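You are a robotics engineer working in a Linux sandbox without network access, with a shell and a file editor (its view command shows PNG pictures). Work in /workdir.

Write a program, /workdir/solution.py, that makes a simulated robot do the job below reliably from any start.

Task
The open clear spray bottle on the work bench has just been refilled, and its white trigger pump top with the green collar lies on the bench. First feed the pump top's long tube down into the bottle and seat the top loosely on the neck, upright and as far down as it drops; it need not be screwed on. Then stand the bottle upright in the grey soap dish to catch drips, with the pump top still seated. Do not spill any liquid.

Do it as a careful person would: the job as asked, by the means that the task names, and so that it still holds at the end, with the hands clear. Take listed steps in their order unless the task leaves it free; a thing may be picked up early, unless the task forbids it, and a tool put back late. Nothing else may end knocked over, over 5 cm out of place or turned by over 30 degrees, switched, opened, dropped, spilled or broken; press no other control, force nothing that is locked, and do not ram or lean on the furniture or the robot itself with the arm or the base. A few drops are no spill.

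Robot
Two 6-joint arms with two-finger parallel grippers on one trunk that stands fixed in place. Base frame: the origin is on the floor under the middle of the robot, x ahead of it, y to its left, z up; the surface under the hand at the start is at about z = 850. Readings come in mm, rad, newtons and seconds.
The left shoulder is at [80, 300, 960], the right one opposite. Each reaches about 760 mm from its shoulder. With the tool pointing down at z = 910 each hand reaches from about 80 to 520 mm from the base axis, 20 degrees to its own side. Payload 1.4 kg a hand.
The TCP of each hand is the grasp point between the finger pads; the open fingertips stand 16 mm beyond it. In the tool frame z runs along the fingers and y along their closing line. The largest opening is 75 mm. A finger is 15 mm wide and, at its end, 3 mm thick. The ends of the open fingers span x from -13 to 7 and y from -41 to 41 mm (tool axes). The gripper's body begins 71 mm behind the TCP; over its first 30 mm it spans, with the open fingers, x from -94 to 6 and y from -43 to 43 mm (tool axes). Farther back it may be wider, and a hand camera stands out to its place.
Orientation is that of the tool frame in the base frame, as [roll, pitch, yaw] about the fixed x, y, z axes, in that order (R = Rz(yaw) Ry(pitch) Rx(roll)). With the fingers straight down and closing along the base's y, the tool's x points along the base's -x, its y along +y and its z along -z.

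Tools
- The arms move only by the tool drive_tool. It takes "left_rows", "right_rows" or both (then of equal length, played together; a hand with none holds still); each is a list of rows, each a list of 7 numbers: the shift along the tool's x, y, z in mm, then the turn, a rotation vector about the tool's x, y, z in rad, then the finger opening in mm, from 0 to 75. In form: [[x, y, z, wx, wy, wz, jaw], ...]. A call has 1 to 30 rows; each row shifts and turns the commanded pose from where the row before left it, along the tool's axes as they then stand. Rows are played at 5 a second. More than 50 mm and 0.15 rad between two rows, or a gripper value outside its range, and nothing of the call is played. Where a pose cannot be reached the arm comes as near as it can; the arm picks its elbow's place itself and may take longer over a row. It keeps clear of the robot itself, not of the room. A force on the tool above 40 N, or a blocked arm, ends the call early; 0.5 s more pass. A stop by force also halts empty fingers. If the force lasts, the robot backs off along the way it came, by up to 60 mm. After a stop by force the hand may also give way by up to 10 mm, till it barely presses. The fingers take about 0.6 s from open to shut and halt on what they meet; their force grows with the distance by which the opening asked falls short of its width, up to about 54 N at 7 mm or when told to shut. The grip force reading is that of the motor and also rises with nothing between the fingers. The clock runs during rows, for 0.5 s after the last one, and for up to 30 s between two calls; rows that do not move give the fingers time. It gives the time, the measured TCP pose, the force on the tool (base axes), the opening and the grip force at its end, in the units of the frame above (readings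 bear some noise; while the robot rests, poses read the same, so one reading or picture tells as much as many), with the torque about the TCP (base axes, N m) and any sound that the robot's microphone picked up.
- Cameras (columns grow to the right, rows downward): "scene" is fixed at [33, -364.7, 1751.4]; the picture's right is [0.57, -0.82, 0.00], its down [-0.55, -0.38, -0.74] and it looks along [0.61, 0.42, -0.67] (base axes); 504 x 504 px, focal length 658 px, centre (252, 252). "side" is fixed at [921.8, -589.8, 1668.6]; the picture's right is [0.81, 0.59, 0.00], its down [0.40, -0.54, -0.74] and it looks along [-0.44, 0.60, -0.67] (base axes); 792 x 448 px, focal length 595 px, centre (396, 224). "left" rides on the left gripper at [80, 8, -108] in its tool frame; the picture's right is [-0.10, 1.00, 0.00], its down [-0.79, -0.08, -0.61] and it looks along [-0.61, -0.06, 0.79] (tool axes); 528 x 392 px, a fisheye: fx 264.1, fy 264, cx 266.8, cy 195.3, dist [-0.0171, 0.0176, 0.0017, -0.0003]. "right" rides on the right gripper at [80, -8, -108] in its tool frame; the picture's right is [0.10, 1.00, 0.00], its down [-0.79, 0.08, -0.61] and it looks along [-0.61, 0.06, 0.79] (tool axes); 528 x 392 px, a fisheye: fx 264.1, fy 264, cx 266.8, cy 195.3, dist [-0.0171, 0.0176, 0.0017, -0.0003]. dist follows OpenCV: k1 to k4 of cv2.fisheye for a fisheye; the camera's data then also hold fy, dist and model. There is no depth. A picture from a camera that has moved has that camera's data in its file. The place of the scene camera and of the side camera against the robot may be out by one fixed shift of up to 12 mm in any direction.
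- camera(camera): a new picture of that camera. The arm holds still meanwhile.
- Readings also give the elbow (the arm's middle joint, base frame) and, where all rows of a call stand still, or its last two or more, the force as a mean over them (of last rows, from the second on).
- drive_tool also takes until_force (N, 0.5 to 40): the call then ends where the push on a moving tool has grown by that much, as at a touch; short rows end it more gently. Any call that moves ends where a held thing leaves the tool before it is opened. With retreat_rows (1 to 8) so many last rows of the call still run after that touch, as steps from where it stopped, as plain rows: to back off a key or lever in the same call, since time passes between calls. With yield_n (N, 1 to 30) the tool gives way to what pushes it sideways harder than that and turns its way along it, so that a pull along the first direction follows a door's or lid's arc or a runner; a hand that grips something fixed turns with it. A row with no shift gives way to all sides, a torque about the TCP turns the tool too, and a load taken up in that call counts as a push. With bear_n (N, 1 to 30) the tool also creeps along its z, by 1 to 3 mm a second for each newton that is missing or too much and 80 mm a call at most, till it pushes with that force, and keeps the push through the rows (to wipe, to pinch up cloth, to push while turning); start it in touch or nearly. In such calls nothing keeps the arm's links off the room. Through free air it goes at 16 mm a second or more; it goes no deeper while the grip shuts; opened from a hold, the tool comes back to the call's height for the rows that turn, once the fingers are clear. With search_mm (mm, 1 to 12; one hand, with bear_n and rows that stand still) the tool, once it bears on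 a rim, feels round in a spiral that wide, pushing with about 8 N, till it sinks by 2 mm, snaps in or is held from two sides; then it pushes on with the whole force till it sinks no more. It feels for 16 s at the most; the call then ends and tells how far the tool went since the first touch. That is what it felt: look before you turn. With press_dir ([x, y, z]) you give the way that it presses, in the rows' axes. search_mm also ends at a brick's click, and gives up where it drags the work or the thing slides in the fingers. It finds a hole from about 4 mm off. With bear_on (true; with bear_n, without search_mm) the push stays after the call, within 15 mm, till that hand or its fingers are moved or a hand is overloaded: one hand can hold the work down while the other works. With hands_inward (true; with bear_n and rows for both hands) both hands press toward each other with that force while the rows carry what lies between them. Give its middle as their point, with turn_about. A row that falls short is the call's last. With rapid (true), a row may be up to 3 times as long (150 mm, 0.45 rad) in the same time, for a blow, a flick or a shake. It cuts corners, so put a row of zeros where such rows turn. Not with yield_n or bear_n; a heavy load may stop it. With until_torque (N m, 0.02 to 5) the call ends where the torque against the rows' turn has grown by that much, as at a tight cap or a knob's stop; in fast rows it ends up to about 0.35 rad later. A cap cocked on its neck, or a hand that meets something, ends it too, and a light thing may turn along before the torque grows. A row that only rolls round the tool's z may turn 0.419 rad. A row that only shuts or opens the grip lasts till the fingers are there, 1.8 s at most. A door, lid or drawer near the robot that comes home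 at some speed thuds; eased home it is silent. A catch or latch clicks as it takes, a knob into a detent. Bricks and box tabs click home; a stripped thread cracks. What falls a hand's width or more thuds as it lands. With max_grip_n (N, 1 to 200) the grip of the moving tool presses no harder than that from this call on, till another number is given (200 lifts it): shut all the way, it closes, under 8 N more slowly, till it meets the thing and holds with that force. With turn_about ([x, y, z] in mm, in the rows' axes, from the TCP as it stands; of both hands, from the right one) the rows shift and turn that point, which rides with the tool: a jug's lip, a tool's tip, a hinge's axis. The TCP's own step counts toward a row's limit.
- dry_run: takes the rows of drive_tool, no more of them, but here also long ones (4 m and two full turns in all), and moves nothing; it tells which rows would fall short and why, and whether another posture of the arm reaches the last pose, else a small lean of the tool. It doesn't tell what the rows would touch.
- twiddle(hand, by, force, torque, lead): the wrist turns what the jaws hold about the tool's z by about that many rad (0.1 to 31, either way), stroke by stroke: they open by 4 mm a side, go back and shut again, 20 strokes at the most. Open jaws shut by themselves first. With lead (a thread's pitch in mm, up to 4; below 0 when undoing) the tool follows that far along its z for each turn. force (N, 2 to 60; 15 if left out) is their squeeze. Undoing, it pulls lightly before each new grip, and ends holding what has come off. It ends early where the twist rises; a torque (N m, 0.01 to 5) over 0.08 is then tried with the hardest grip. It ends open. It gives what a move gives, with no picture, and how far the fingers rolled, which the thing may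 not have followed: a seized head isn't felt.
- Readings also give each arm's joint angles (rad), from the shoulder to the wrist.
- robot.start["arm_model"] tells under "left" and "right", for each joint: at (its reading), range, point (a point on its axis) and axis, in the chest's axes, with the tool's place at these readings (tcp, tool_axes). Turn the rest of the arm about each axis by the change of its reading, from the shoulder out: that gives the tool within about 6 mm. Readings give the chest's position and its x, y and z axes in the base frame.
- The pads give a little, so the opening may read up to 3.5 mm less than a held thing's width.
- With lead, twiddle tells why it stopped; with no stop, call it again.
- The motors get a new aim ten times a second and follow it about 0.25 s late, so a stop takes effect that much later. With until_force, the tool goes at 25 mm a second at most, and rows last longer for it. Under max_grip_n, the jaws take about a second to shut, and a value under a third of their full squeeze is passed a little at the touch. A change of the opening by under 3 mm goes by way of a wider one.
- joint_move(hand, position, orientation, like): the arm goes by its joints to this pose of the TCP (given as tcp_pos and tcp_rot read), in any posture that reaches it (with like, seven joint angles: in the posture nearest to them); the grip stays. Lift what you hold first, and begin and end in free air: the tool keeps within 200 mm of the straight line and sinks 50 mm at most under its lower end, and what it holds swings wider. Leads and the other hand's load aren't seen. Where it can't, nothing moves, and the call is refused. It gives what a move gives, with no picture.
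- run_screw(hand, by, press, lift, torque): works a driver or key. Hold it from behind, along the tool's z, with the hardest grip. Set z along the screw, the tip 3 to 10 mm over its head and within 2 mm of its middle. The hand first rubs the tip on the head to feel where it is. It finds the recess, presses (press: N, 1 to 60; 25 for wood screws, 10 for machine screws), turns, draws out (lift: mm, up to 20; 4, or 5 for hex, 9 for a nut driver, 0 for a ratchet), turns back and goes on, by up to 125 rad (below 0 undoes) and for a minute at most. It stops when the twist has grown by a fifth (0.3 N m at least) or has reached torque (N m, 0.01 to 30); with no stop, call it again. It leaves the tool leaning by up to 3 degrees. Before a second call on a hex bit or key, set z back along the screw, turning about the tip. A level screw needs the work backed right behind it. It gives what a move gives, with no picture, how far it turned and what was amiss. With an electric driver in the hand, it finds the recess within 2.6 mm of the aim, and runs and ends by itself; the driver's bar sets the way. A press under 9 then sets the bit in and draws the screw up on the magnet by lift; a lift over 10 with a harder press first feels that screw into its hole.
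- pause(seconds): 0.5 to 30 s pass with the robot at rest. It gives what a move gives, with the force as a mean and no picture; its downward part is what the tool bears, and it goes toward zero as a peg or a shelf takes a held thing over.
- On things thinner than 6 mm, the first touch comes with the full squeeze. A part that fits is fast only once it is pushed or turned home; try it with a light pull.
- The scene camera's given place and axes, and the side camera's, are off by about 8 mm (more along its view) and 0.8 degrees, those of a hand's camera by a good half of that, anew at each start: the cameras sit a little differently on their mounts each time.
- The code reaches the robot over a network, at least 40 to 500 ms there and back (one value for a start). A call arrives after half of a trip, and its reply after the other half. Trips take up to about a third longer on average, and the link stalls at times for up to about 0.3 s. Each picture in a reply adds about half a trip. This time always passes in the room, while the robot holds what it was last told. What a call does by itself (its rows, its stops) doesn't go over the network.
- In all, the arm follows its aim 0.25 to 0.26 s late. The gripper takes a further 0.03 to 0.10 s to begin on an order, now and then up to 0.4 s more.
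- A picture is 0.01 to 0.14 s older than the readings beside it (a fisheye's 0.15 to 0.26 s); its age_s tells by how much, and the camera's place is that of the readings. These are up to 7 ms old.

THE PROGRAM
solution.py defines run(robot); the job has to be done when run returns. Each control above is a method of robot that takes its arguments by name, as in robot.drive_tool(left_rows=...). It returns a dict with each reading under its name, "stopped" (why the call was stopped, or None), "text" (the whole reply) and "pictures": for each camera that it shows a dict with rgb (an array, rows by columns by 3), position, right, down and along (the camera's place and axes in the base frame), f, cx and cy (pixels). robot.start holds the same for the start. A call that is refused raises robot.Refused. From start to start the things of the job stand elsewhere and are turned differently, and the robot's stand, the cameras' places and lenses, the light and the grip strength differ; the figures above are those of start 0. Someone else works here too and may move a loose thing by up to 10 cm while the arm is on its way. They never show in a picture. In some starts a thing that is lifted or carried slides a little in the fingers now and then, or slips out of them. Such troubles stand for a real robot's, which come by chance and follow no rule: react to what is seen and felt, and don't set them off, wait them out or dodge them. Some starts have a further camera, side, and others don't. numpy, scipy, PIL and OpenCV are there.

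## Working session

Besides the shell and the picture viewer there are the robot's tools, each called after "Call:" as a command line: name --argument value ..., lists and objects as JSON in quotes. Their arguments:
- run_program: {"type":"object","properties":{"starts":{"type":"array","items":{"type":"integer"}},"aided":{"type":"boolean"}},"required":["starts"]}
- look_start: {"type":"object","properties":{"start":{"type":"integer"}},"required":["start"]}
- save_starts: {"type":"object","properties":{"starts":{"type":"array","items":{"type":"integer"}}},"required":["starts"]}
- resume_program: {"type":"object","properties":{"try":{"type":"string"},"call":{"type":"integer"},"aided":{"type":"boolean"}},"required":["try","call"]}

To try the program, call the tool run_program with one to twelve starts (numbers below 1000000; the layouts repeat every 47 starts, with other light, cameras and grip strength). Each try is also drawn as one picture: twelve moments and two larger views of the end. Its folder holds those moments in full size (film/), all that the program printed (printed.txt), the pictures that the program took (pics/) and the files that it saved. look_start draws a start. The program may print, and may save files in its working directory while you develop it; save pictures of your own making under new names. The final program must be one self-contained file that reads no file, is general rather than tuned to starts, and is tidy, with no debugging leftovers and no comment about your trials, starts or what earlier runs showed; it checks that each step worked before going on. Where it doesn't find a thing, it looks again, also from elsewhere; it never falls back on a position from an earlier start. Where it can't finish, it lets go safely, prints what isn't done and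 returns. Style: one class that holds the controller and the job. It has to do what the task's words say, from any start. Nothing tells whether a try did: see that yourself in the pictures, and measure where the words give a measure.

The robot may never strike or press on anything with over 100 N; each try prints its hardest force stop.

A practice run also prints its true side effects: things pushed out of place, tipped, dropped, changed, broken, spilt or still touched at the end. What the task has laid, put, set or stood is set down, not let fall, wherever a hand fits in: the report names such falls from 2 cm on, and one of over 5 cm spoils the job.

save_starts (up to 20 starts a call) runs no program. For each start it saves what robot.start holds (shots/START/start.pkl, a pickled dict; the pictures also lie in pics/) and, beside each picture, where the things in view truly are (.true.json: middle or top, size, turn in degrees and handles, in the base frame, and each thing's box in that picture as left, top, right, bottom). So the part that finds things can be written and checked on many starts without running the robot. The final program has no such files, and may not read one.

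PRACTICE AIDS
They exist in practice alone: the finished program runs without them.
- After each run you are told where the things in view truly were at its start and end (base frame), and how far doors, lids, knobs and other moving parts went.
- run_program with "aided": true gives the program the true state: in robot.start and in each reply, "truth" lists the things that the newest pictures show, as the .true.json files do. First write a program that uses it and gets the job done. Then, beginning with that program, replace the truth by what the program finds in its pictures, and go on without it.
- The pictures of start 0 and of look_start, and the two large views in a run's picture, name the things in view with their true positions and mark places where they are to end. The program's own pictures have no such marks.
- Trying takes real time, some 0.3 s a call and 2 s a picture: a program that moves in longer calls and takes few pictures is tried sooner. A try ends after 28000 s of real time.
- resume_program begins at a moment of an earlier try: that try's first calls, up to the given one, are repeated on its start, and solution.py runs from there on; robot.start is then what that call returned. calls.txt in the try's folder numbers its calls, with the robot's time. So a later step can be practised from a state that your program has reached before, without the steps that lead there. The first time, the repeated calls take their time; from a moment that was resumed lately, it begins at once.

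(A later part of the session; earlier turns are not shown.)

```bash
cd /workdir/dev && cat mk.sh && ./mk.sh final && wc -l ../solution.py && python -m pyflakes ../solution.py; sed -n 1,400p ../solution.py
```

```text
#!/bin/bash
cd /workdir/dev
if [ "$1" = final ]; then cat parts/* > ../solution.py; else cat parts/* devwrap.py > ../solution.py; fi
python3 -c "import ast;ast.parse(open('/workdir/solution.py').read())"; wc -l ../solution.py
1523 ../solution.py
1523 ../solution.py
"""Seat a trigger pump top on its spray bottle, then stand the bottle in the soap dish.

Poses are 4 x 4 matrices in the base frame, in mm. A "read" pose is what the motors
report; all other poses are true ones, corrected by a calibration from the hand cameras.
A "hold" is the pose of a thing in the tool frame.
"""
from collections import namedtuple
from functools import cache

import cv2
import numpy as np
from numpy.linalg import inv, norm
from scipy import ndimage
from scipy.spatial import KDTree
from scipy.spatial.distance import cdist
from scipy.spatial.transform import Rotation

BENCH = 850.0
UP = np.array([0.0, 0.0, 1.0])
SIDE = {"left": 1.0, "right": -1.0}
OTHER = {"left": "right", "right": "left"}

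# The arm: links from the shoulder to the wrist's motor, the wrist in the tool frame, and for each
# joint the range that is used, its stiffness (N m per rad) and how far friction makes it trail.
LINKS = np.array([264.0, 252.3, 74.0, 65.0])
WRIST = np.array([-44.0, 0.0, -166.4])
JOINT_LOW = np.array([-1.4, -0.65, 0.2, -1.29, -1.53, -2.06])
JOINT_HIGH = np.array([1.4, 2.05, 2.6, 1.77, 1.53, 2.06])
STIFFNESS = np.array([80.0, 80.0, 80.0, 10.0, 10.0, 10.0])
FRICTION = np.radians([0.2, 0.5, 0.4, 0.4, 0.35, 0.3])
FINGERTIPS = np.array([[6.2, -39.2, 16.0], [6.2, 39.2, 16.0]])
OPEN = 75.0
GRIP_FORCE = 18.0
LONG_LEAD = 34.0
STANDOFF = 70.0
HOVER = 30.0
CARRY_HEIGHTS = np.array([15.0, 42.0, 70.0, 110.0, 160.0])
Plan = namedtuple("Plan", "thing hand grip goal cost")

# Places of the right camera, mirrored for the left: position, heading, pitch and roll.
CALIBRATION_LOOKS = [
    ((220, -440, 1100), 20, 42, 0), ((200, -430, 1250), 5, 40, -40),
    ((170, -300, 1270), 20, 34, 0), ((250, -250, 1300), 15, 25, 50),
    ((260, -170, 1200), 25, 45, 40), ((230, -130, 1080), -15, 35, 0),
    ((220, -220, 1130), 10, 35, -50)]
SURVEY_LOOKS = [
    ((240, -135, 1170), 0, 58, 0), ((210, -260, 1050), 12, 42, 0), ((210, -410, 1160), 22, 54, 0)]
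FURTHER_LOOKS = [
    ((230, -320, 1200), -22, 56, 0), ((200, -150, 1120), 0, 76, 0),
    ((320, -180, 1290), 10, 54, 0), ((200, -400, 1120), 10, 74, 0)]

# Heights on the bottle, in the dish and on the pump top, whose origin is the middle of its
# collar, with the nozzle toward +x. SEATED is that origin's height on the bottle.
WAIST, RIM, SEATED = 171.0, 238.0, 233.0
DISH_FLOOR = 9.0
COLLAR_EDGE, TUBE_TIP = -11.5, -217.0
FULL_DEPTH = RIM - SEATED - TUBE_TIP
# How the top rests on its nozzle and on either side: height, pitch and roll.
TOP_RESTS = [(49, -11, 0), (18, 6, 90), (18, 6, -90)]
WEIGHT = {"bottle": 2.6, "top": 0.3}
WIDTH = {"bottle": 42.5, "top": 32.0}
OPENING = {"bottle": OPEN, "top": 43.0}

# Each part is a stack of rings: height, half length, half width, squareness, shift along x.
# The head and the nozzle are stacked along x and shifted along z instead.
RINGS = {
    "body": [(0, 33.6, 19.6, 3, 0), (5, 36.3, 20.5, 3.2, 0), (40, 42.8, 21.5, 3.4, 0),
             (80, 47.2, 23.5, 3.3, 0), (110, 45.8, 26, 2.8, 0), (130, 42.8, 25.4, 2.7, 0),
             (145, 34.8, 23.6, 2.4, 0), (160, 22.3, 21.3, 2, 0)],
    "waist": [(160, 21.6, 21.6, 2, 0), (182, 22.2, 22.2, 2, 0), (194, 21.6, 21.6, 2, 0),
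              (201, 20.2, 20.2, 2, 0), (207, 17.6, 17.6, 2, 0), (211, 14.4, 14.4, 2, 0)],
    "neck": [(216, 13.7, 13.7, 2, 0), (236, 14.1, 14.1, 2, 0)],
    "dish": [(0.5, 46, 28.5, 4, 0), (8, 53, 35.6, 4.3, 0), (22.3, 61, 44, 4.5, 0)],
    "collar": [(-10.7, 16.9, 16.9, 2, 0), (10, 16.7, 16.7, 2, 0), (12, 15.6, 15.6, 2, 0)],
    "tube": [(-217, 2.4, 2.4, 2, 6), (-170, 2.4, 2.4, 2, 2.4), (-110, 2.2, 2.2, 2, 0),
             (-28, 2, 2, 2, 0)],
    "head": [(-39.5, 5, 6, 2.5, 31), (-32, 13.5, 9.5, 3, 37), (-21, 20, 12, 3, 38),
             (0, 23, 12.3, 3, 34), (15, 19, 12, 3, 35.6), (28, 14, 10.7, 3, 39),
             (44, 9.5, 10, 3, 41)],
    "nozzle": [(45, 8.5, 8.5, 3, 41), (54, 7.7, 7.7, 3, 41), (57, 4.3, 4.3, 2.5, 41)]}
CLOSED_ENDS = {"body": (1, 0), "waist": (0, 0), "neck": (0, 0), "tube": (1, 0)}
# The shapes that are fitted to pictures, and what each part counts toward a match.
SHAPES = {"bottle": {"body": 1, "waist": 0.5, "neck": 0.3}, "dish": {"dish": 1},
          "top": {"collar": 1, "tube": 1, "head": 0.2, "nozzle": 0.2},
          "cap": {"collar": 1, "head": 0.3, "nozzle": 0.3}}
# The map in which a part's edges are looked for, where it is not the tint.
EDGE_MAPS = {"collar": "green", "nozzle": "green", "dish": "dusky"}
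# The round stretches of bottle and top: a map, the span of its values, the heights and the rings.
ROUND = {"bottle": ("tint", (-0.03, 0.08), range(185, 236), RINGS["waist"] + RINGS["neck"]),
         "top": ("green", (0, 0.06), range(-16, -3), RINGS["collar"])}

# For a first search: points of each thing, the map that they are looked up in, and a weight.
CIRCLE = np.array([(np.cos(a), np.sin(a), 0) for a in np.arange(8) * np.pi / 4])
PROBES = {
    "bottle": [(np.outer([135, 160, 180, 200, 215], UP), "bluish", 1),
               (CIRCLE * 22 + 15 * UP, "blue", 1)],
    "dish": [(CIRCLE * 35 + 15 * UP, "bluish", 1.2), (CIRCLE * 35 + 15 * UP, "blue", -0.7),
             (CIRCLE * 90 + 15 * UP, "bluish", -1)],
    "top": [(np.vstack([np.eye(3), -np.eye(3)]) * 10, "greenish", 1)],
    "tube": [(np.outer(np.arange(-205, -30, 15), UP), "thin", 1)],
    "head": [([(52, 0, 41)], "spot", 1), ([(-28, 0, 38), (20, 0, 42), (36, 0, 40)], "pale", 1)]}

# The doubt about a pose that is searched for, refined, held or sighted: mm along the base's axes
# and degrees about its own. A held thing may also have pivoted (degrees) or slid down (mm).
SPREAD = {"bottle": (10, 10, 4, 0.5, 0.5, 15), "dish": (10, 10, 1, 0, 0, 15),
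          "top": (5, 5, 5, 4, 4, 12)}
FINE_SPREAD = {"bottle": (4, 4, 1, 0.1, 0.1, 2), "dish": (4, 4, 0.4, 0, 0, 5),
               "top": (2, 2, 2, 1, 1, 1.5)}
HOLD_SPREAD = {"bottle": (3, 3, 5, 2, 2, 2), "top": (4, 4, 4, 2, 4, 4), "cap": (3, 3, 3, 0.3, 0.6, 2)}
SIGHT_SPREAD = {"bottle": (10, 10, 4, 0.1, 0.1, 2), "top": (10, 10, 4, 1, 1, 2)}
PIVOTS = [0, 12, -12, 25, -25, 40, -40, 55, -55, 70, -70, 85, -85]
SLIDES, SLIDE_SPREAD = [0, 10, 30, 50], (12, 12, 8, 4, 4, 6)
FAIR_MATCH, CLEAR_MATCH = 0.38, 0.62
# How far off an unmoved thing may seem, and how far round it colours are not taken for clutter.
STRAY = {"bottle": 12, "dish": 24, "top": 12}
SHADOW = {"bottle": 70, "dish": 20, "top": 25}

# For keeping clear: balls (x, y, z, radius) that cover the hand, one finger and the things.
BALLS = {
    "hand": [(x, y, -88, 26) for x in (-18, -70) for y in (-20, 20)]
    + [(-44, 0, -128, 33), (10, 0, -113, 12), (40, 0, -113, 12), (77, 0, -111, 20)],
    "finger": [(-1, 2, 8, 8), (-8, 4, -10, 13), (-10, 7, -34, 16), (-34, 6, -34, 13),
               (-12, 11, -58, 18), (-45, 10, -56, 18), (-80, 6, -66, 15)],
    "bottle": [(x, 0, z, 28) for x in (-22, 22) for z in (28, 60, 92, 124)]
    + [(0, 0, 160, 25), (0, 0, 190, 24), (0, 0, 223, 17)],
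    "dish": [(x, y, 0, 26) for x in (-40, 0, 40) for y in (-22, 22)],
    "top": [(0, 0, 0, 19), (-19, 0, 38, 21), (14, 0, 38, 19), (45, 0, 41, 13), (34, 0, 10, 8),
            (41, 0, -14, 8)] + [(0, 0, z, 5) for z in range(-214, -20, 20)]}
# The forearm's balls: their centres as blends of the arm's points, and their radii.
FOREARM = np.vstack([np.linspace((1, 0, 0, 0), (0, 1, 0, 0), 6), (0, 0, 1, 0), (0, 0, 0, 1)])
FOREARM_RADII = [60, 56, 50, 45, 42, 45, 42, 42]


class SprayBottleJob:
    """The controller and the job. A step that fails raises RuntimeError."""

    def __init__(self, robot):
        self.robot = robot
        self.reading = robot.start
        self.command = {hand: self.read_pose(hand) for hand in SIDE}
        self.jaw = {hand: OPEN for hand in SIDE}
        self.load = {hand: 0.0 for hand in SIDE}
        self.start_joints = {hand: self.read_joints(hand) for hand in SIDE}
        self.joint_error = {hand: np.zeros(6) for hand in SIDE}
        self.base_error = {hand: np.zeros(3) for hand in SIDE}
        self.mount_error = {hand: np.eye(4) for hand in SIDE}
        self.unblocked = {}
        self.random = np.random.default_rng(0)
        self.surfaces = {part: self.surface(part) for part in RINGS}
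        self.where = {}
        self.bench_edge = 0.0
        self.clutter = np.zeros((0, 4))
        self.holder = self.held = self.grip = self.taken_from = None
        self.holds = {}
        self.way_out = {}
        self.setbacks = 0

    # ---------------------------------------------------------------- geometry

    @staticmethod
    def frame(position=(0, 0, 0), turn=(0, 0, 0)):
        """The pose with this position and rotation vector."""
        pose = np.eye(4)
        pose[:3, :3] = cv2.Rodrigues(np.array(turn, float))[0]
        pose[:3, 3] = position
        return pose

    @staticmethod
    def turned(axis, degrees):
        """Turns about the axis "x", "y" or "z", as poses."""
        a, b = {"x": (1, 2), "y": (2, 0), "z": (0, 1)}[axis]
        angle = np.radians(degrees)
        pose = np.zeros(np.shape(angle) + (4, 4)) + np.eye(4)
        pose[..., a, a] = pose[..., b, b] = np.cos(angle)
        pose[..., b, a], pose[..., a, b] = np.sin(angle), -np.sin(angle)
        return pose

    @staticmethod
    def shifted(pose, shift):
        change = np.zeros(np.shape(shift)[:-1] + (4, 4))
        change[..., :3, 3] = shift
        return pose + change

    def raised(self, pose, height):
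        return self.shifted(pose, np.multiply.outer(height, UP))

    def backed(self, pose, distance):
        return self.shifted(pose, -np.asarray(distance)[..., None] * pose[..., :3, 2])

    def aimed(self, position, heading, pitch, roll=0.0):
        """Tool poses whose fingers point along a heading, pitched down and rolled (degrees)."""
        axes = self.turned("z", heading) @ self.turned("y", 90 + pitch) @ self.turned("z", roll)
        return self.shifted(axes, position)

    @staticmethod
    def placed(pose, points):
        return np.asarray(points, float) @ pose[:3, :3].T + pose[:3, 3]

    @staticmethod
    def turn_of(pose):
        return Rotation.from_matrix(pose[:3, :3]).as_rotvec()

    @staticmethod
    def heading_of(vector):
        return np.degrees(np.arctan2(vector[1], vector[0]))

    @staticmethod
    def tilt_of(pose):
        return np.degrees(np.arccos(np.clip(pose[2, 2], -1, 1)))

    @staticmethod
    def combinations(*choices):
        """One array for each list of choices; together they run through all combinations."""
        return np.reshape(np.meshgrid(*choices), (len(choices), -1))

    def apart(self, a, b):
        """The distance and the angle between two poses."""
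        step = inv(a) @ b
        return norm(step[:3, 3]), norm(self.turn_of(step))

    # -------------------------------------------------------------- kinematics

    @staticmethod
    def arm_root(hand):
        return np.array([60.0, 300.0 * SIDE[hand], 960.0])

    def joints(self, hand, read):
        """Joint angles of read poses; out of reach, the elbow comes out straight."""
        x, y, z = np.moveaxis(read[..., :3, :] @ np.r_[WRIST, 1] - self.arm_root(hand), -1, 0)
        swing = np.arctan2(y, x)
        axes = self.turned("z", -np.degrees(swing)) @ read
        lean = (np.arctan2(axes[..., 0, 2], axes[..., 2, 2]) + 1) % (2 * np.pi) - 1
        upper, fore, last = LINKS[:3]
        out, rise = np.hypot(x, y) - 20 - last * np.sin(lean), z - last * np.cos(lean)
        cosine = np.clip((out**2 + rise**2 - upper**2 - fore**2) / (2 * upper * fore), -1, 1)
        elbow = np.arccos(cosine)
        shoulder = np.arctan2(out, rise) - np.arctan2(fore * np.sin(elbow), upper + fore * cosine)
        return np.stack([swing, shoulder, elbow, lean - shoulder - elbow,
                         np.arcsin(np.clip(axes[..., 1, 2], -1, 1)),
                         np.arctan2(axes[..., 1, 0], axes[..., 1, 1])], axis=-1)

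    def arm_points(self, hand, joints):
        """The elbow, the joint after it, the wrist and the motor that stands off the wrist."""
        swing, leans = joints[..., :1], np.insert(joints[..., 1:4], 3, -np.pi / 2, -1).cumsum(-1)
        out, rise = 20 + np.cumsum(LINKS * np.sin(leans), -1), np.cumsum(LINKS * np.cos(leans), -1)
        return self.arm_root(hand) + np.stack([out * np.cos(swing), out * np.sin(swing), rise], -1)

    def forward(self, hand, joints):
        """The read pose of these joint angles."""
        swing, shoulder, elbow, bend, sway, roll = np.moveaxis(np.degrees(joints), -1, 0)
        axes = (self.turned("z", swing) @ self.turned("y", shoulder + elbow + bend)
                @ self.turned("x", -sway) @ self.turned("z", roll))
        wrist = self.arm_points(hand, joints)[..., 2, :]
        return self.shifted(axes, wrist - axes[..., :3, :3] @ WRIST)

    def pose_at(self, hand, joints):
        """The true pose at these read joint angles."""
        return self.shifted(self.forward(hand, joints + self.joint_error[hand]),
                            self.base_error[hand])

    def joints_for(self, hand, pose):
        """The read joint angles at which the tool truly has this pose."""
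        return (self.joints(hand, self.shifted(pose, -self.base_error[hand]))
                - self.joint_error[hand])

    def slack(self, hand, poses):
        """How far the tightest joint stays from its end; negative if a pose is out of reach."""
        joints = self.joints_for(hand, poses)
        reach_left = 0.37 * (joints[..., 2] ** 2 - JOINT_LOW[2] ** 2)
        return np.minimum(np.minimum(joints - JOINT_LOW, JOINT_HIGH - joints).min(-1), reach_left)

    def read_pose(self, hand):
        turn = Rotation.from_euler("xyz", self.reading[hand + "_tcp_rot"]).as_rotvec()
        return self.frame(self.reading[hand + "_tcp_pos"], turn)

    def read_joints(self, hand):
        return self.joints(hand, self.read_pose(hand))

    def pose(self, hand):
        return self.pose_at(hand, self.read_joints(hand))

    def gap(self, hand):
        return self.reading[hand + "_finger_gap"]

    def bearing(self, hand, pose):
        return self.heading_of(pose[:3, 3] - self.arm_root(hand))

    def eye_pose(self, hand, eye, heading, pitch, roll=0.0):
        """The tool pose that puts the hand's camera at this place."""
        return self.aimed(eye, heading, pitch, roll) @ self.frame((-80, -8 * SIDE[hand], 108))

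    def mirrored_look(self, hand, look):
        (x, y, z), heading, pitch, roll = look
        sign = -SIDE[hand]
        return self.eye_pose(hand, (x, sign * y, z), sign * heading, pitch, sign * roll)

    # ------------------------------------------------------------------ motion

    @staticmethod
    def eased(steps):
        """Shares of a way that begin and end gently, none longer than one of so many steps."""
        even = np.linspace(0, 1, int(1.4 * steps) + 2)[1:]
        return 0.2 * even + 0.8 * even**2 * (3 - 2 * even)

    def line(self, start, end, step, turn):
        """Poses along a straight line, at most so many mm and rad apart."""
        steps = max(np.divide(self.apart(start, end), (step, turn)))
        whole_turn, whole_shift = self.turn_of(inv(start) @ end), (end - start)[:3, 3]
        return [self.shifted(start @ self.frame(turn=whole_turn * share), whole_shift * share)
                for share in (self.eased(steps) if steps > 1 else [1])]

    def arc(self, hand, start, end, step):
        """Joint angles along a straight line between two postures, about so many mm apart."""
        poses = self.forward(hand, np.linspace(start, end, 5))
        distance, angle = np.sum([self.apart(a, b) for a, b in zip(poses, poses[1:])], axis=0)
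        return start + np.outer(self.eased(max(distance, 330 * angle) / step), end - start)

    def sag(self, hand, joints):
        """How far the soft joints give under the hand's load."""
        heights = self.forward(hand, joints + np.eye(7, 6) / 1000)[:, 2, 3]
        return (heights[:6] - heights[6]) * self.load[hand] / STIFFNESS

    def aim_for(self, hand, joints):
        return self.forward(hand, np.clip(joints + self.sag(hand, joints), JOINT_LOW, JOINT_HIGH))

    def commands(self, hand, postures, lag=0.0):
        """Read poses that lead the arm through postures, ahead by its friction and its sag.

        An arm that rests far from its command counts as blocked, so a long lead is taken back
        at the end by as much as friction will bear.
        """
        path, before = [self.command[hand]], self.read_joints(hand)
        for joints in postures:
            way = np.clip((joints - before) / 0.015, -1, 1)
            lag, before = lag + np.maximum(FRICTION - lag * np.sign(way), 0) * way, joints
            path += self.line(path[-1], self.aim_for(hand, joints + lag), 49, 0.148)
        if self.apart(path[-1], self.forward(hand, before))[0] > LONG_LEAD:
            borne = self.sag(hand, before).clip(-FRICTION, FRICTION)
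            path += [path[-1]] + self.line(path[-1], self.aim_for(hand, before - borne), 49, 0.148)
        return path[1:]

    def renew_command(self, hand):
        """After a move that was cut short the command is unknown: give one that holds the arm."""
        self.command[hand] = goal = self.aim_for(hand, self.read_joints(hand))
        self.reading = self.robot.joint_move(
            hand=hand, position=goal[:3, 3].tolist(), like=list(self.reading[hand + "_joint angles"]),
            orientation=Rotation.from_matrix(goal[:3, :3]).as_euler("xyz").tolist())

    def drive(self, paths, rest=1):
        """Play read poses for one or both hands."""
        count = max(len(path) for path in paths.values()) + rest
        for first in range(0, count, 30):
            rows, command = {hand + "_rows": [] for hand in paths}, dict(self.command)
            for hand, path in paths.items():
                for index in range(first, min(first + 30, count)):
                    pose = path[index] if index < len(path) else command[hand]
                    step, command[hand] = inv(command[hand]) @ pose, pose
                    row = np.r_[step[:3, 3], self.turn_of(step), self.jaw[hand]]
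                    rows[hand + "_rows"].append(row.tolist())
            self.reading = self.robot.drive_tool(**rows, max_grip_n=GRIP_FORCE)
            self.command, stopped = command, self.reading["stopped"]
            cut_short = stopped or "out of reach" in self.reading["text"]
            for hand in paths if cut_short else ():
                self.attempt(self.renew_command, hand)
            self.follow_hand()
            if stopped:
                raise RuntimeError(f"a move was stopped: {stopped}")
            if cut_short:
                return

    def follow_hand(self):
        for thing, hold in self.holds.items():
            self.where[thing] = self.pose(self.holder) @ hold

    def slide(self, hand, *goals, step=18.0):
        """Go straight through poses, allowing for how far the joints now trail their command."""
        now, poses = self.read_joints(hand), [self.pose(hand)]
        for goal in goals:
            poses += self.line(poses[-1], goal, step, step / 250)
        lag = self.joints(hand, self.command[hand]) - now - self.sag(hand, now)
        self.drive({hand: self.commands(hand, self.joints_for(hand, np.array(poses[1:])), lag)})

    def settle(self, hand, goal, within=2.0, step=18.0):
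        """Go straight to a pose and correct until the tool is there; under load, height counts less."""
        for _ in range(4):
            miss = (self.pose(hand) - goal)[:3, 3] / (1, 1, 1 + 0.4 * self.load[hand])
            if norm(miss) < within and self.apart(self.pose(hand), goal)[1] < 0.008 + 0.004 * within:
                return
            self.slide(hand, goal, step=step)

    def bear(self, hand, load):
        """Aim at where the hand now is, so that it bears this load (N) and presses on nothing."""
        self.load[hand] = load
        goal = self.commands(hand, [self.read_joints(hand)])[-1]
        self.drive({hand: self.line(self.command[hand], goal, 10, 0.04)})

    def set_jaw(self, hand, opening):
        self.jaw[hand] = opening
        self.drive({hand: []}, rest=2)
python3.13: No module named pyflakes
```

```bash
cd /workdir && sed -n 400,800p solution.py
```

```text
    # ----------------------------------------------------------- keeping clear

    @staticmethod
    def balls(name, poses):
        balls = np.array(BALLS[name], float)
        moved = np.column_stack([balls[:, :3], np.ones(len(balls))]) @ np.swapaxes(poses, -1, -2)
        moved[..., 3] = balls[:, 3]
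        return moved

    def arm_balls(self, hand, poses, opening=None):
        """Balls that cover the forearm and the hand; with no opening given, also what it holds."""
        forearm = FOREARM @ self.arm_points(hand, self.joints_for(hand, poses))
        balls = [np.insert(forearm, 3, FOREARM_RADII, axis=-1), self.balls("hand", poses)]
        if opening is None and hand == self.holder:
            balls += [self.balls(thing, poses @ hold) for thing, hold in self.holds.items()]
        for side in (1, -1):
            shift = side * (opening or self.gap(hand)) / 2
            finger = self.shifted(np.diag([1, side, 1, 1]), (0, shift, 0))
            balls.append(self.balls("finger", poses @ finger))
        return np.concatenate(balls, -2)

    def obstacles(self, without=()):
        """Balls for the clutter and for the loose things that are not held."""
        return np.vstack([self.clutter] + [self.balls(thing, pose) for thing, pose in self.where.items()
                                           if thing not in without and thing not in self.holds])

    def all_obstacles(self, hand):
        """The obstacles together with the other arm."""
        return np.vstack([self.obstacles(), self.arm_balls(OTHER[hand], self.pose(OTHER[hand]))])

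    @staticmethod
    def gaps(balls, others):
        """For each ball, the space between it and the nearest of the others."""
        distances, nearest = KDTree(others[:, :3]).query(balls[..., :3], k=4)
        return (distances - others[nearest, 3]).min(-1) - balls[..., 3]

    def clearance(self, hand, poses, obstacles, opening=None):
        """The arm's distance from the obstacles, and its height over the bench."""
        balls = self.arm_balls(hand, poses, opening)
        return self.gaps(balls, obstacles).min(-1), (balls[..., 2] - balls[..., 3]).min(-1) - BENCH

    def travel(self, hand, goal):
        """Go to a pose by the shortest way that keeps clear, over at most two stopovers."""
        start, obstacles = self.pose(hand), self.all_obstacles(hand)
        stops = [self.mirrored_look(hand, look) for look in SURVEY_LOOKS + CALIBRATION_LOOKS[:4]]
        for pose in (start, goal):
            inward = -self.turned("z", self.bearing(hand, pose))[:3, 0]
            stops += [self.backed(pose, 60)] + [
                self.shifted(pose, back * inward + rise * UP) for back, rise
                in ((0, 80), (0, 170), (40, 280), (70, 0), (70, 110), (150, 40), (150, 200))]
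        joints = self.joints_for(hand, np.array([start, goal] + stops)).clip(JOINT_LOW, JOINT_HIGH)
        poses = self.pose_at(hand, joints)
        costs = cdist(joints, joints) * 100 + cdist(poses[:, :3, 3], poses[:, :3, 3]) + 30
        if hand == self.holder:
            costs += 3 * np.maximum(self.bench_edge + 90 - poses[:, 0, 3], 0)
        between = range(2, len(joints))
        routes = sorted([(0, 1)] + [(0, a, 1) for a in between]
                        + [(0, a, b, 1) for a in between for b in between if a != b],
                        key=lambda route: costs[route[:-1], route[1:]].sum())
        room_at_ends = np.minimum(*self.clearance(hand, poses[:2], obstacles))

        @cache
        def leeway(a, b):
            postures = np.linspace(joints[a], joints[b], int(costs[a, b] / 20) + 3)
            room = np.minimum(*self.clearance(hand, self.pose_at(hand, postures), obstacles))
            wanted = (room_at_ends + 120 * cdist(postures, joints[:2]) - 5).min(1, initial=30)
            return (room - wanted).min()

        for shortfall in (0, 15):
            for route in routes:
                legs = list(zip(route, route[1:]))
                if all(leeway(a, b) > -shortfall for a, b in legs):
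                    step = 36 if hand == self.holder else 47
                    postures = [self.arc(hand, joints[a], joints[b], step) for a, b in legs]
                    return self.drive({hand: self.commands(hand, np.vstack(postures))})
        raise RuntimeError(f"the {hand} arm has no clear way")

    # ----------------------------------------------------------------- cameras

    def look(self, hand):
        """A new picture of a hand's camera, with the camera's true pose."""
        view = dict(self.robot.camera(camera=hand)["pictures"][hand])
        axes = Rotation.from_matrix(np.column_stack([view["right"], view["down"], view["along"]]))
        read = self.read_pose(hand)
        view.update(hand=hand, joints=self.joints(hand, read),
                    mount=inv(read) @ self.frame(view["position"], axes.as_rotvec()))
        view["pose"] = self.camera_pose(view)
        return view

    def camera_pose(self, view, play=0.0):
        hand = view["hand"]
        return self.pose_at(hand, view["joints"] + play) @ view["mount"] @ self.mount_error[hand]

    @staticmethod
    def stretch(view, angle):
        return 1 + sum(k * angle ** (2 * i + 2) for i, k in enumerate(view["dist"]))

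    def project(self, view, points):
        """Pixels of points in a fisheye picture."""
        local = (np.asarray(points, float) - view["pose"][:3, 3]) @ view["pose"][:3, :3]
        radius = np.hypot(local[..., 0], local[..., 1]) + 1e-9
        angle = np.arctan2(radius, local[..., 2])
        scale = (angle * self.stretch(view, np.minimum(angle, 1.5)) / radius)[..., None]
        return local[..., :2] * scale * [view["f"], view["fy"]] + [view["cx"], view["cy"]]

    # ------------------------------------------------------------- calibration

    def find_gripper(self, views):
        """Mask the gripper, which is dark in all of a hand's pictures, and return its tips."""
        stack = np.array([cv2.GaussianBlur(view["rgb"].max(2).astype(np.float32), (0, 0), 0.6)
                          for view in views])
        steady = np.median(stack / np.percentile(stack, 70, axis=(1, 2), keepdims=True), axis=0)
        view = views[0]
        dark = cv2.morphologyEx(np.uint8(steady < 0.6), cv2.MORPH_CLOSE, np.ones((15, 15)))
        self.unblocked[view["hand"]] = 1 - cv2.dilate(dark, np.ones((7, 7)))
        tips = []
        for guess in self.project({**view, "pose": view["mount"]}, FINGERTIPS):
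            left, top = guess.astype(int) - 25
            patch = cv2.resize(steady[top:top + 60, left:left + 50], None, fx=4, fy=4,
                               interpolation=cv2.INTER_CUBIC)
            labels, _ = ndimage.label(patch < np.percentile(patch, [3, 70]).mean())
            rows, columns = np.nonzero(labels == 1 + np.bincount(labels.ravel())[1:].argmax())
            apex = columns[rows <= rows.min() + 5].mean()
            tips.append([left + (apex + 0.5) / 4 - 0.5, top + rows.min() / 4 - 0.5])
        return np.array(tips)

    def features(self, view):
        """Rays (camera axes) and descriptors of keypoints, found in an upright panorama."""
        def direction(column, row):
            around, up = column / 330 - 1.5, row / 330 - 1.3
            return np.stack([np.cos(up) * np.cos(around), np.cos(up) * np.sin(around),
                             np.sin(up)], axis=-1)

        rays = direction(*np.meshgrid(np.arange(990), np.arange(660)))
        pixels = self.project(view, view["pose"][:3, 3] + rays).astype(np.float32)
        grey = cv2.GaussianBlur(view["rgb"].mean(2), (0, 0), 0.7)
        grey = np.uint8(np.clip(grey * 140 / np.percentile(grey, 70), 0, 255))
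        panorama = cv2.remap(grey, pixels, None, cv2.INTER_CUBIC, borderMode=cv2.BORDER_REPLICATE)
        mask = cv2.remap(self.unblocked[view["hand"]], pixels, None, cv2.INTER_NEAREST)
        sift = cv2.SIFT_create(nfeatures=900, contrastThreshold=0.015, enable_precise_upscale=True)
        found = sift.detect(panorama, cv2.erode(mask, np.ones((13, 13))))
        upright = {key.pt: cv2.KeyPoint(*key.pt, key.size, 0, key.response, key.octave)
                   for key in found if key.size < 14}
        keys, descriptors = sift.compute(panorama, list(upright.values()))
        if len(keys) < 2:
            return np.zeros((2, 3)), np.zeros((2, 128))
        rays = direction(*np.array([key.pt for key in keys]).T) @ view["pose"][:3, :3]
        return rays, np.sqrt(descriptors / descriptors.sum(1, keepdims=True))

    def match_features(self, views):
        """For each match between two pictures: their two indices and the two rays."""
        features = [self.features(view) for view in views]
        pairs, rays = [], []
        for i, (rays_i, descriptors_i) in enumerate(features):
            for j, (rays_j, descriptors_j) in enumerate(features[:i]):
                distance = np.sqrt(np.maximum(2 - 2 * descriptors_i @ descriptors_j.T, 0))
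                partner, ranked = distance.argmin(1), np.sort(distance, axis=1)
                good = ((distance.argmin(0)[partner] == np.arange(len(partner)))
                        & (ranked[:, 0] < np.minimum(0.75 * ranked[:, 1], 0.35)))
                pairs += [(i, j)] * good.sum()
                rays += zip(rays_i[good], rays_j[partner[good]])
        return np.array(pairs), np.array(rays)

    def set_errors(self, errors):
        """Adopt joint offsets and camera mount errors. The TCP reads true at the start pose."""
        for hand, values in zip(SIDE, errors.reshape(2, 12)):
            start = self.start_joints[hand]
            self.joint_error[hand] = values[:6]
            self.mount_error[hand] = self.frame(values[6:9], values[9:])
            self.base_error[hand] = (self.forward(hand, start)
                                     - self.forward(hand, start + values[:6]))[:3, 3]

    def calibrate(self, views):
        """Find the errors with which rays to the same features meet and the fingertips fit."""
        own = {hand: [view for view in views if view["hand"] == hand] for hand in SIDE}
        tips = {hand: self.find_gripper(own[hand]) for hand in SIDE}
        pairs, rays = self.match_features(views)
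        count = len(pairs)
        arm = np.r_[np.radians([0.2, 0.2, 0.2, 3, 3, 3]), 3, 3, 6, np.radians([0.4, 0.4, 0.4])]
        play = np.radians([0.12, 0.06, 0.06, 0.06, 0.06, 0.06])
        spread = np.r_[arm, arm, np.tile(play, len(views))]

        def misfit(scaled):
            errors = scaled * spread
            self.set_errors(errors[:24])
            poses = np.array([self.camera_pose(view, wobble) for view, wobble
                              in zip(views, errors[24:].reshape(-1, 6))])[pairs]
            world = np.einsum("nkij,nkj->nki", poses[..., :3, :3], rays)
            normals = np.cross((poses[:, 1, :3, 3] - poses[:, 0, :3, 3])[:, None], world)
            skew = (normals[:, 0] * world[:, 1]).sum(1) / norm(normals, axis=(1, 2))
            parts = [skew * views[0]["f"]]
            for hand, (view, *_) in own.items():
                mounted = {**view, "pose": view["mount"] @ self.mount_error[hand]}
                parts.append((self.project(mounted, FINGERTIPS) - tips[hand]).ravel())
            return np.concatenate(parts)

        scaled, unit = np.zeros(len(spread)), np.eye(len(spread))
        for tolerance in (15, 6, 3, 1.5, 0.8, 0.5, 0.5):
            residual = misfit(scaled)
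            slope = np.column_stack([misfit(scaled + 0.01 * axis) - residual for axis in unit]) * 100
            step = np.zeros(len(spread))
            for _ in range(5):
                trust = 1 / (1 + ((residual + slope @ step)[:count] / tolerance) ** 2)
                weighted = slope.T * np.r_[trust / max(tolerance, 0.7) ** 2, np.full(8, 11.0)]
                step = -np.linalg.solve(weighted @ slope + unit, weighted @ residual + scaled)
            scaled += step
        agreeing = (np.abs(misfit(scaled)[:count]) < 1).sum()
        for view, wobble in zip(views, (scaled * spread)[24:].reshape(-1, 6)):
            view["pose"] = self.camera_pose(view, wobble)
        return agreeing

    # -------------------------------------------------------------- perception

    @staticmethod
    def surface(part):
        """A grid of points and normals on a part."""
        rings = np.array(RINGS[part], float)
        lids, (first, last) = rings[[0, -1]] * [1, 0.7, 0.7, 1, 1], CLOSED_ENDS.get(part, (1, 1))
        rings = np.vstack([lids[:first], rings, lids[1:1 + last]])
        run = np.r_[0, np.cumsum(np.ceil(np.hypot(*np.diff(rings[:, :2], axis=0).T) / 1.5))]
        height, length, width, square, shift = (
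            np.interp(np.arange(run[-1] + 1), run, values)[:, None] for values in rings.T)
        angle = np.linspace(0, 2 * np.pi, 17 if part == "tube" else 81)
        radius = (abs(np.cos(angle)) ** square + abs(np.sin(angle)) ** square) ** (-1 / square)
        points = np.stack([shift + length * radius * np.cos(angle),
                           width * radius * np.sin(angle), height + 0 * angle], axis=-1)
        normals = np.cross(np.gradient(points, axis=1), np.gradient(points, axis=0))
        grid = np.stack([points, normals / norm(normals, axis=-1, keepdims=True)], 2)
        return grid[..., ::-1] if part in ("head", "nozzle") else grid

    def maps(self, view):
        """Colour evidence. Bottle, tube and dish are all a little bluer than bench and walls."""
        if "maps" not in view:
            unblocked = self.unblocked[view["hand"]] > 0
            colour = cv2.GaussianBlur(np.float32(view["rgb"]), (0, 0), 0.8)
            colour /= np.median(colour[unblocked], axis=0)
            red, green, blue = np.log(colour + 0.2).transpose(2, 0, 1)
            tint = blue - (red + green) / 2
            greenness = np.minimum(green - red, 2.5 * (green - blue))
            greenish = np.clip((greenness - 0.1) / 0.15, 0, 1) * (tint > -0.05)
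            spot = cv2.dilate(greenish, np.ones((7, 7)))
            ridge = cv2.morphologyEx(tint, cv2.MORPH_TOPHAT, np.ones((13, 13))) * (1 - spot)
            dark = np.uint8((colour.max(2) < 0.35) & (greenness < 0.1) & (tint < 0.06))
            view["maps"] = {
                "tint": tint, "green": greenness / 5, "greenish": greenish, "spot": spot,
                "dusky": tint - 0.04 * (green - 0.18),
                "free": np.float32(unblocked & (cv2.dilate(dark, np.ones((3, 3))) == 0)),
                "pale": np.clip(tint / 0.03, 0, 1),
                "bluish": np.clip((tint - 0.02) / 0.03, 0, 1) * (tint < 0.45),
                "blue": np.clip((tint - 0.13) / 0.05, 0, 1) * (tint < 0.45),
                "thin": cv2.dilate(np.clip((ridge - 0.02) / 0.02, 0, 1), np.ones((5, 5)))}
        return view["maps"]

    def sample(self, view, name, pixels):
        """A map's values at pixels; zero outside the picture."""
        return ndimage.map_coordinates(self.maps(view)[name], [pixels[..., 1], pixels[..., 0]],
                                       order=1)

    def rate(self, probes, views, places, turns):
        """How well the colours at a thing's probes fit, for many places or many turns."""
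        rating = 0
        for points, name, weight in PROBES[probes]:
            points = np.asarray(points, float) @ np.swapaxes(turns, -1, -2) + places[..., None, :]
            hits, seen = 0, 0
            for view in views:
                pixels = self.project(view, points)
                free = self.sample(view, "free", pixels)
                hits, seen = hits + free * self.sample(view, name, pixels), seen + free
            rating += weight * hits.mean(-1) / np.maximum(seen.mean(-1), 2)
        return rating

    def behind_bottle(self, view, points):
        eye, balls = view["pose"][:3, 3], self.balls("bottle", self.where["bottle"])
        rays, centres = points[:, None] - eye, balls[:, :3] - eye
        share = (rays * centres).sum(2, keepdims=True) / (rays * rays).sum(2, keepdims=True)
        return (norm(rays * share.clip(0, 1) - centres, axis=2) < balls[:, 3] + 9).any(1)

    def shows_dish(self, view):
        points = self.placed(self.where["dish"], CIRCLE * 40 + 20 * UP)
        free = self.sample(view, "free", self.project(view, points))
        return (free * ~self.behind_bottle(view, points)).mean() > 0.8

    def outline(self, part, view, pose):
        """Points on a part's silhouette in a picture: in its own axes, as pixels, and inward."""
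        grid = self.surfaces[part]
        eye = self.placed(inv(pose), view["pose"][:3, 3])
        facing = ((eye - grid[:, :, 0]) * grid[:, :, 1]).sum(-1)
        found = []
        for cells, values in ((grid, facing), (grid.swapaxes(0, 1), facing.T)):
            flips = values[:-1] * values[1:] < 0
            before, after = values[:-1][flips, None, None], values[1:][flips, None, None]
            found.append((cells[:-1][flips] * after - cells[1:][flips] * before) / (after - before))
        found, nearest = np.concatenate(found), 80 if part == "tube" else 0
        points, normals = found[norm(found[:, 0] - eye, axis=1) > nearest].swapaxes(0, 1)
        pixels = self.project(view, self.placed(pose, points))
        inward = self.project(view, self.placed(pose, points - 0.1 * normals)) - pixels
        inward /= norm(inward, axis=1, keepdims=True)
        _, keep = np.unique((pixels - 2 * inward) // 3 @ [1, 4096], return_index=True)
        return points[keep], pixels[keep], inward[keep]

    def edge_profiles(self, part, view, pixels, inward, offsets):
        """How clearly a part's colour begins at each offset from its outline, and could at best."""
        where = pixels[:, None] + inward[:, None] * offsets[:, None]
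        name = EDGE_MAPS.get(part, "tint")
        colour, free = self.sample(view, name, where), self.sample(view, "free", where)

        def farther_in(values, distance):
            return ndimage.shift(values, (0, -2 * distance), order=0, mode="nearest")

        outside = farther_in(ndimage.uniform_filter1d(colour, 5), -3)
        contrast = farther_in(colour, 1 if part == "tube" else 2) - outside
        rise = np.gradient(colour, offsets, axis=1)
        strength = np.maximum(rise, 0) / np.hypot(ndimage.maximum_filter1d(rise, 9), 0.005)
        strength *= np.clip((contrast - 0.008) / 0.017, 0, 1)
        if name == "green":
            free, plain = farther_in(free, 3), 1
        else:
            free = farther_in(free, -3 if name == "dusky" else 0)
            plain = np.clip((0.08 - abs(outside)) / 0.04, 0, 1) * (contrast > -0.02)
        return strength * free * (0.15 + 0.85 * plain), free * (0.35 + 0.65 * plain)

    def sway(self, view, place):
        """Three shifts by which a place may seem off in a picture: across, up and along the sight."""
        sight = place - view["pose"][:3, 3]
        distance = norm(sight)
        axes = self.aimed(place, self.heading_of(sight), -np.degrees(np.arcsin(sight[2] / distance)))
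        return (axes[:3, :3] * (np.array([1.5, 1, 0]) + distance * np.array([3, 3, 30]) / 1000)).T

    def fit(self, shape, views, start, spread):
        """The pose near start at which an outline best follows the edges, and its match (0 to 1)."""
        doubts = np.array([np.diag(spread[:3]), np.diag(np.radians(spread[3:]))]
                          + [self.sway(view, start[:3, 3]) for view in views])
        guess, pose = np.zeros((len(doubts), 3)), start
        for reach in (45, 15, 6):
            offsets = np.arange(-reach - 3, reach + 3.1, 0.5)
            profiles, slopes, owners = [], [], []
            for index, view in enumerate(views, 2):
                seen = self.shifted(pose, guess[index] @ doubts[index])
                for part in SHAPES[shape]:
                    points, pixels, inward = self.outline(part, view, seen)
                    nudged = self.project(view, self.placed(seen, points) + np.eye(3)[:, None] / 10)
                    slope = np.zeros((len(points),) + guess.shape)
                    slope[:, 0] = slope[:, index] = 10 * ((nudged - pixels) * inward).sum(2).T
                    slope[:, 1] = np.cross(points, slope[:, 0] @ seen[:3, :3])
                    slopes.append(np.einsum("kij,nkj->nki", doubts, slope).reshape(-1, guess.size))
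                    strength, free = self.edge_profiles(part, view, pixels, inward, offsets)
                    if part in ("dish", "tube"):
                        hidden = self.behind_bottle(view, self.placed(seen, points))
                        strength[hidden], free[hidden] = 0, free[hidden] / 4
                    profiles.append((strength, free))
                    owners += [part] * len(points)
            (strength, free), slope = np.concatenate(profiles, axis=1), np.concatenate(slopes)
            step = self.best_step(strength, offsets, slope, guess.ravel(), reach / 45)
            guess += step.reshape(-1, 3)
            pose = self.shifted(pose @ self.frame(turn=step[3:6] @ doubts[1]), step[:3] @ doubts[0])
        near = np.abs(offsets - (slope @ step)[:, None]) < 0.8
        strength, free, owners = (strength * near).max(1), (free * near).max(1), np.array(owners)
        member = np.array([owners == part for part in SHAPES[shape]])
        weights = (np.minimum(member @ free, 40) + 5) * list(SHAPES[shape].values())
        return pose, np.average(member @ strength / (member @ free + 3), weights=weights)

    def best_step(self, strength, offsets, slope, guess, doubt):
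        """The step that lays most outline points on edges: a narrowing search, then a polish."""
        useful = strength.max(1) > 0.1
        strength, slope, step = strength[useful] ** 2, slope[useful], np.zeros(len(guess))
        if len(slope) < 5:
            return step
        doubt = np.eye(len(step)) * doubt**2
        for _ in range(10):
            steps = self.random.multivariate_normal(step, doubt, 300, method="cholesky")
            shifts = steps @ slope.T
            width = max(np.median(shifts.std(0)) / 2, 0.5)
            table = ndimage.gaussian_filter1d(strength, 2 * width) * np.hypot(1, width)
            table[:, [0, -1]] = 0
            cells = np.clip(2 * (shifts - offsets[0]) + 0.5, 0, len(offsets) - 1).astype(int)
            merit = table[np.arange(len(table)), cells].sum(1) - ((guess + steps) ** 2).sum(1)
            best = steps[np.argsort(merit)[-40:]]
            doubt = 0.8 * (best - step).T @ (best - step) / 40 + 0.1 * doubt
            step = best.mean(0)
        for width in (2.5, 2, 1.5, 1.5, 1.2, 1.2):
            pull = strength ** 2 * np.exp(-0.5 * ((offsets - (slope @ step)[:, None]) / width) ** 2)
            mass = pull.sum(1) + 1e-9
            weighted = slope.T * mass / (mass + 1)
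            step = np.linalg.solve(weighted @ slope + 2 * np.eye(len(step)),
                                   weighted @ (pull @ offsets / mass) - 2 * guess)
        return step

    def first_guesses(self, thing, views, place):
        """Poses from which to fit a thing that seems to be at a place."""
        if thing != "top":
            return self.shifted(self.turned("z", np.arange(0, 180, 45)), place)
        nearby = place + np.mgrid[-8:9:2, -8:9:2, -8:9:2].reshape(3, -1).T
        place = nearby[self.rate("top", views, nearby, np.eye(3)).argsort()[-40:]].mean(0)
        turns = Rotation.random(16000, self.random).as_matrix()
        turns = turns[place[2] + TUBE_TIP * turns[:, 2, 2] > BENCH - 12]
        rating, guesses = self.rate("tube", views, place, turns), []
        for _ in range(2):
            turn = turns[rating.argmax()]
            rating[turns[:, :, 2] @ turn[:, 2] > 0.98] = 0
            rolled = turn @ self.turned("z", np.arange(0, 360, 10))[:, :3, :3]
```

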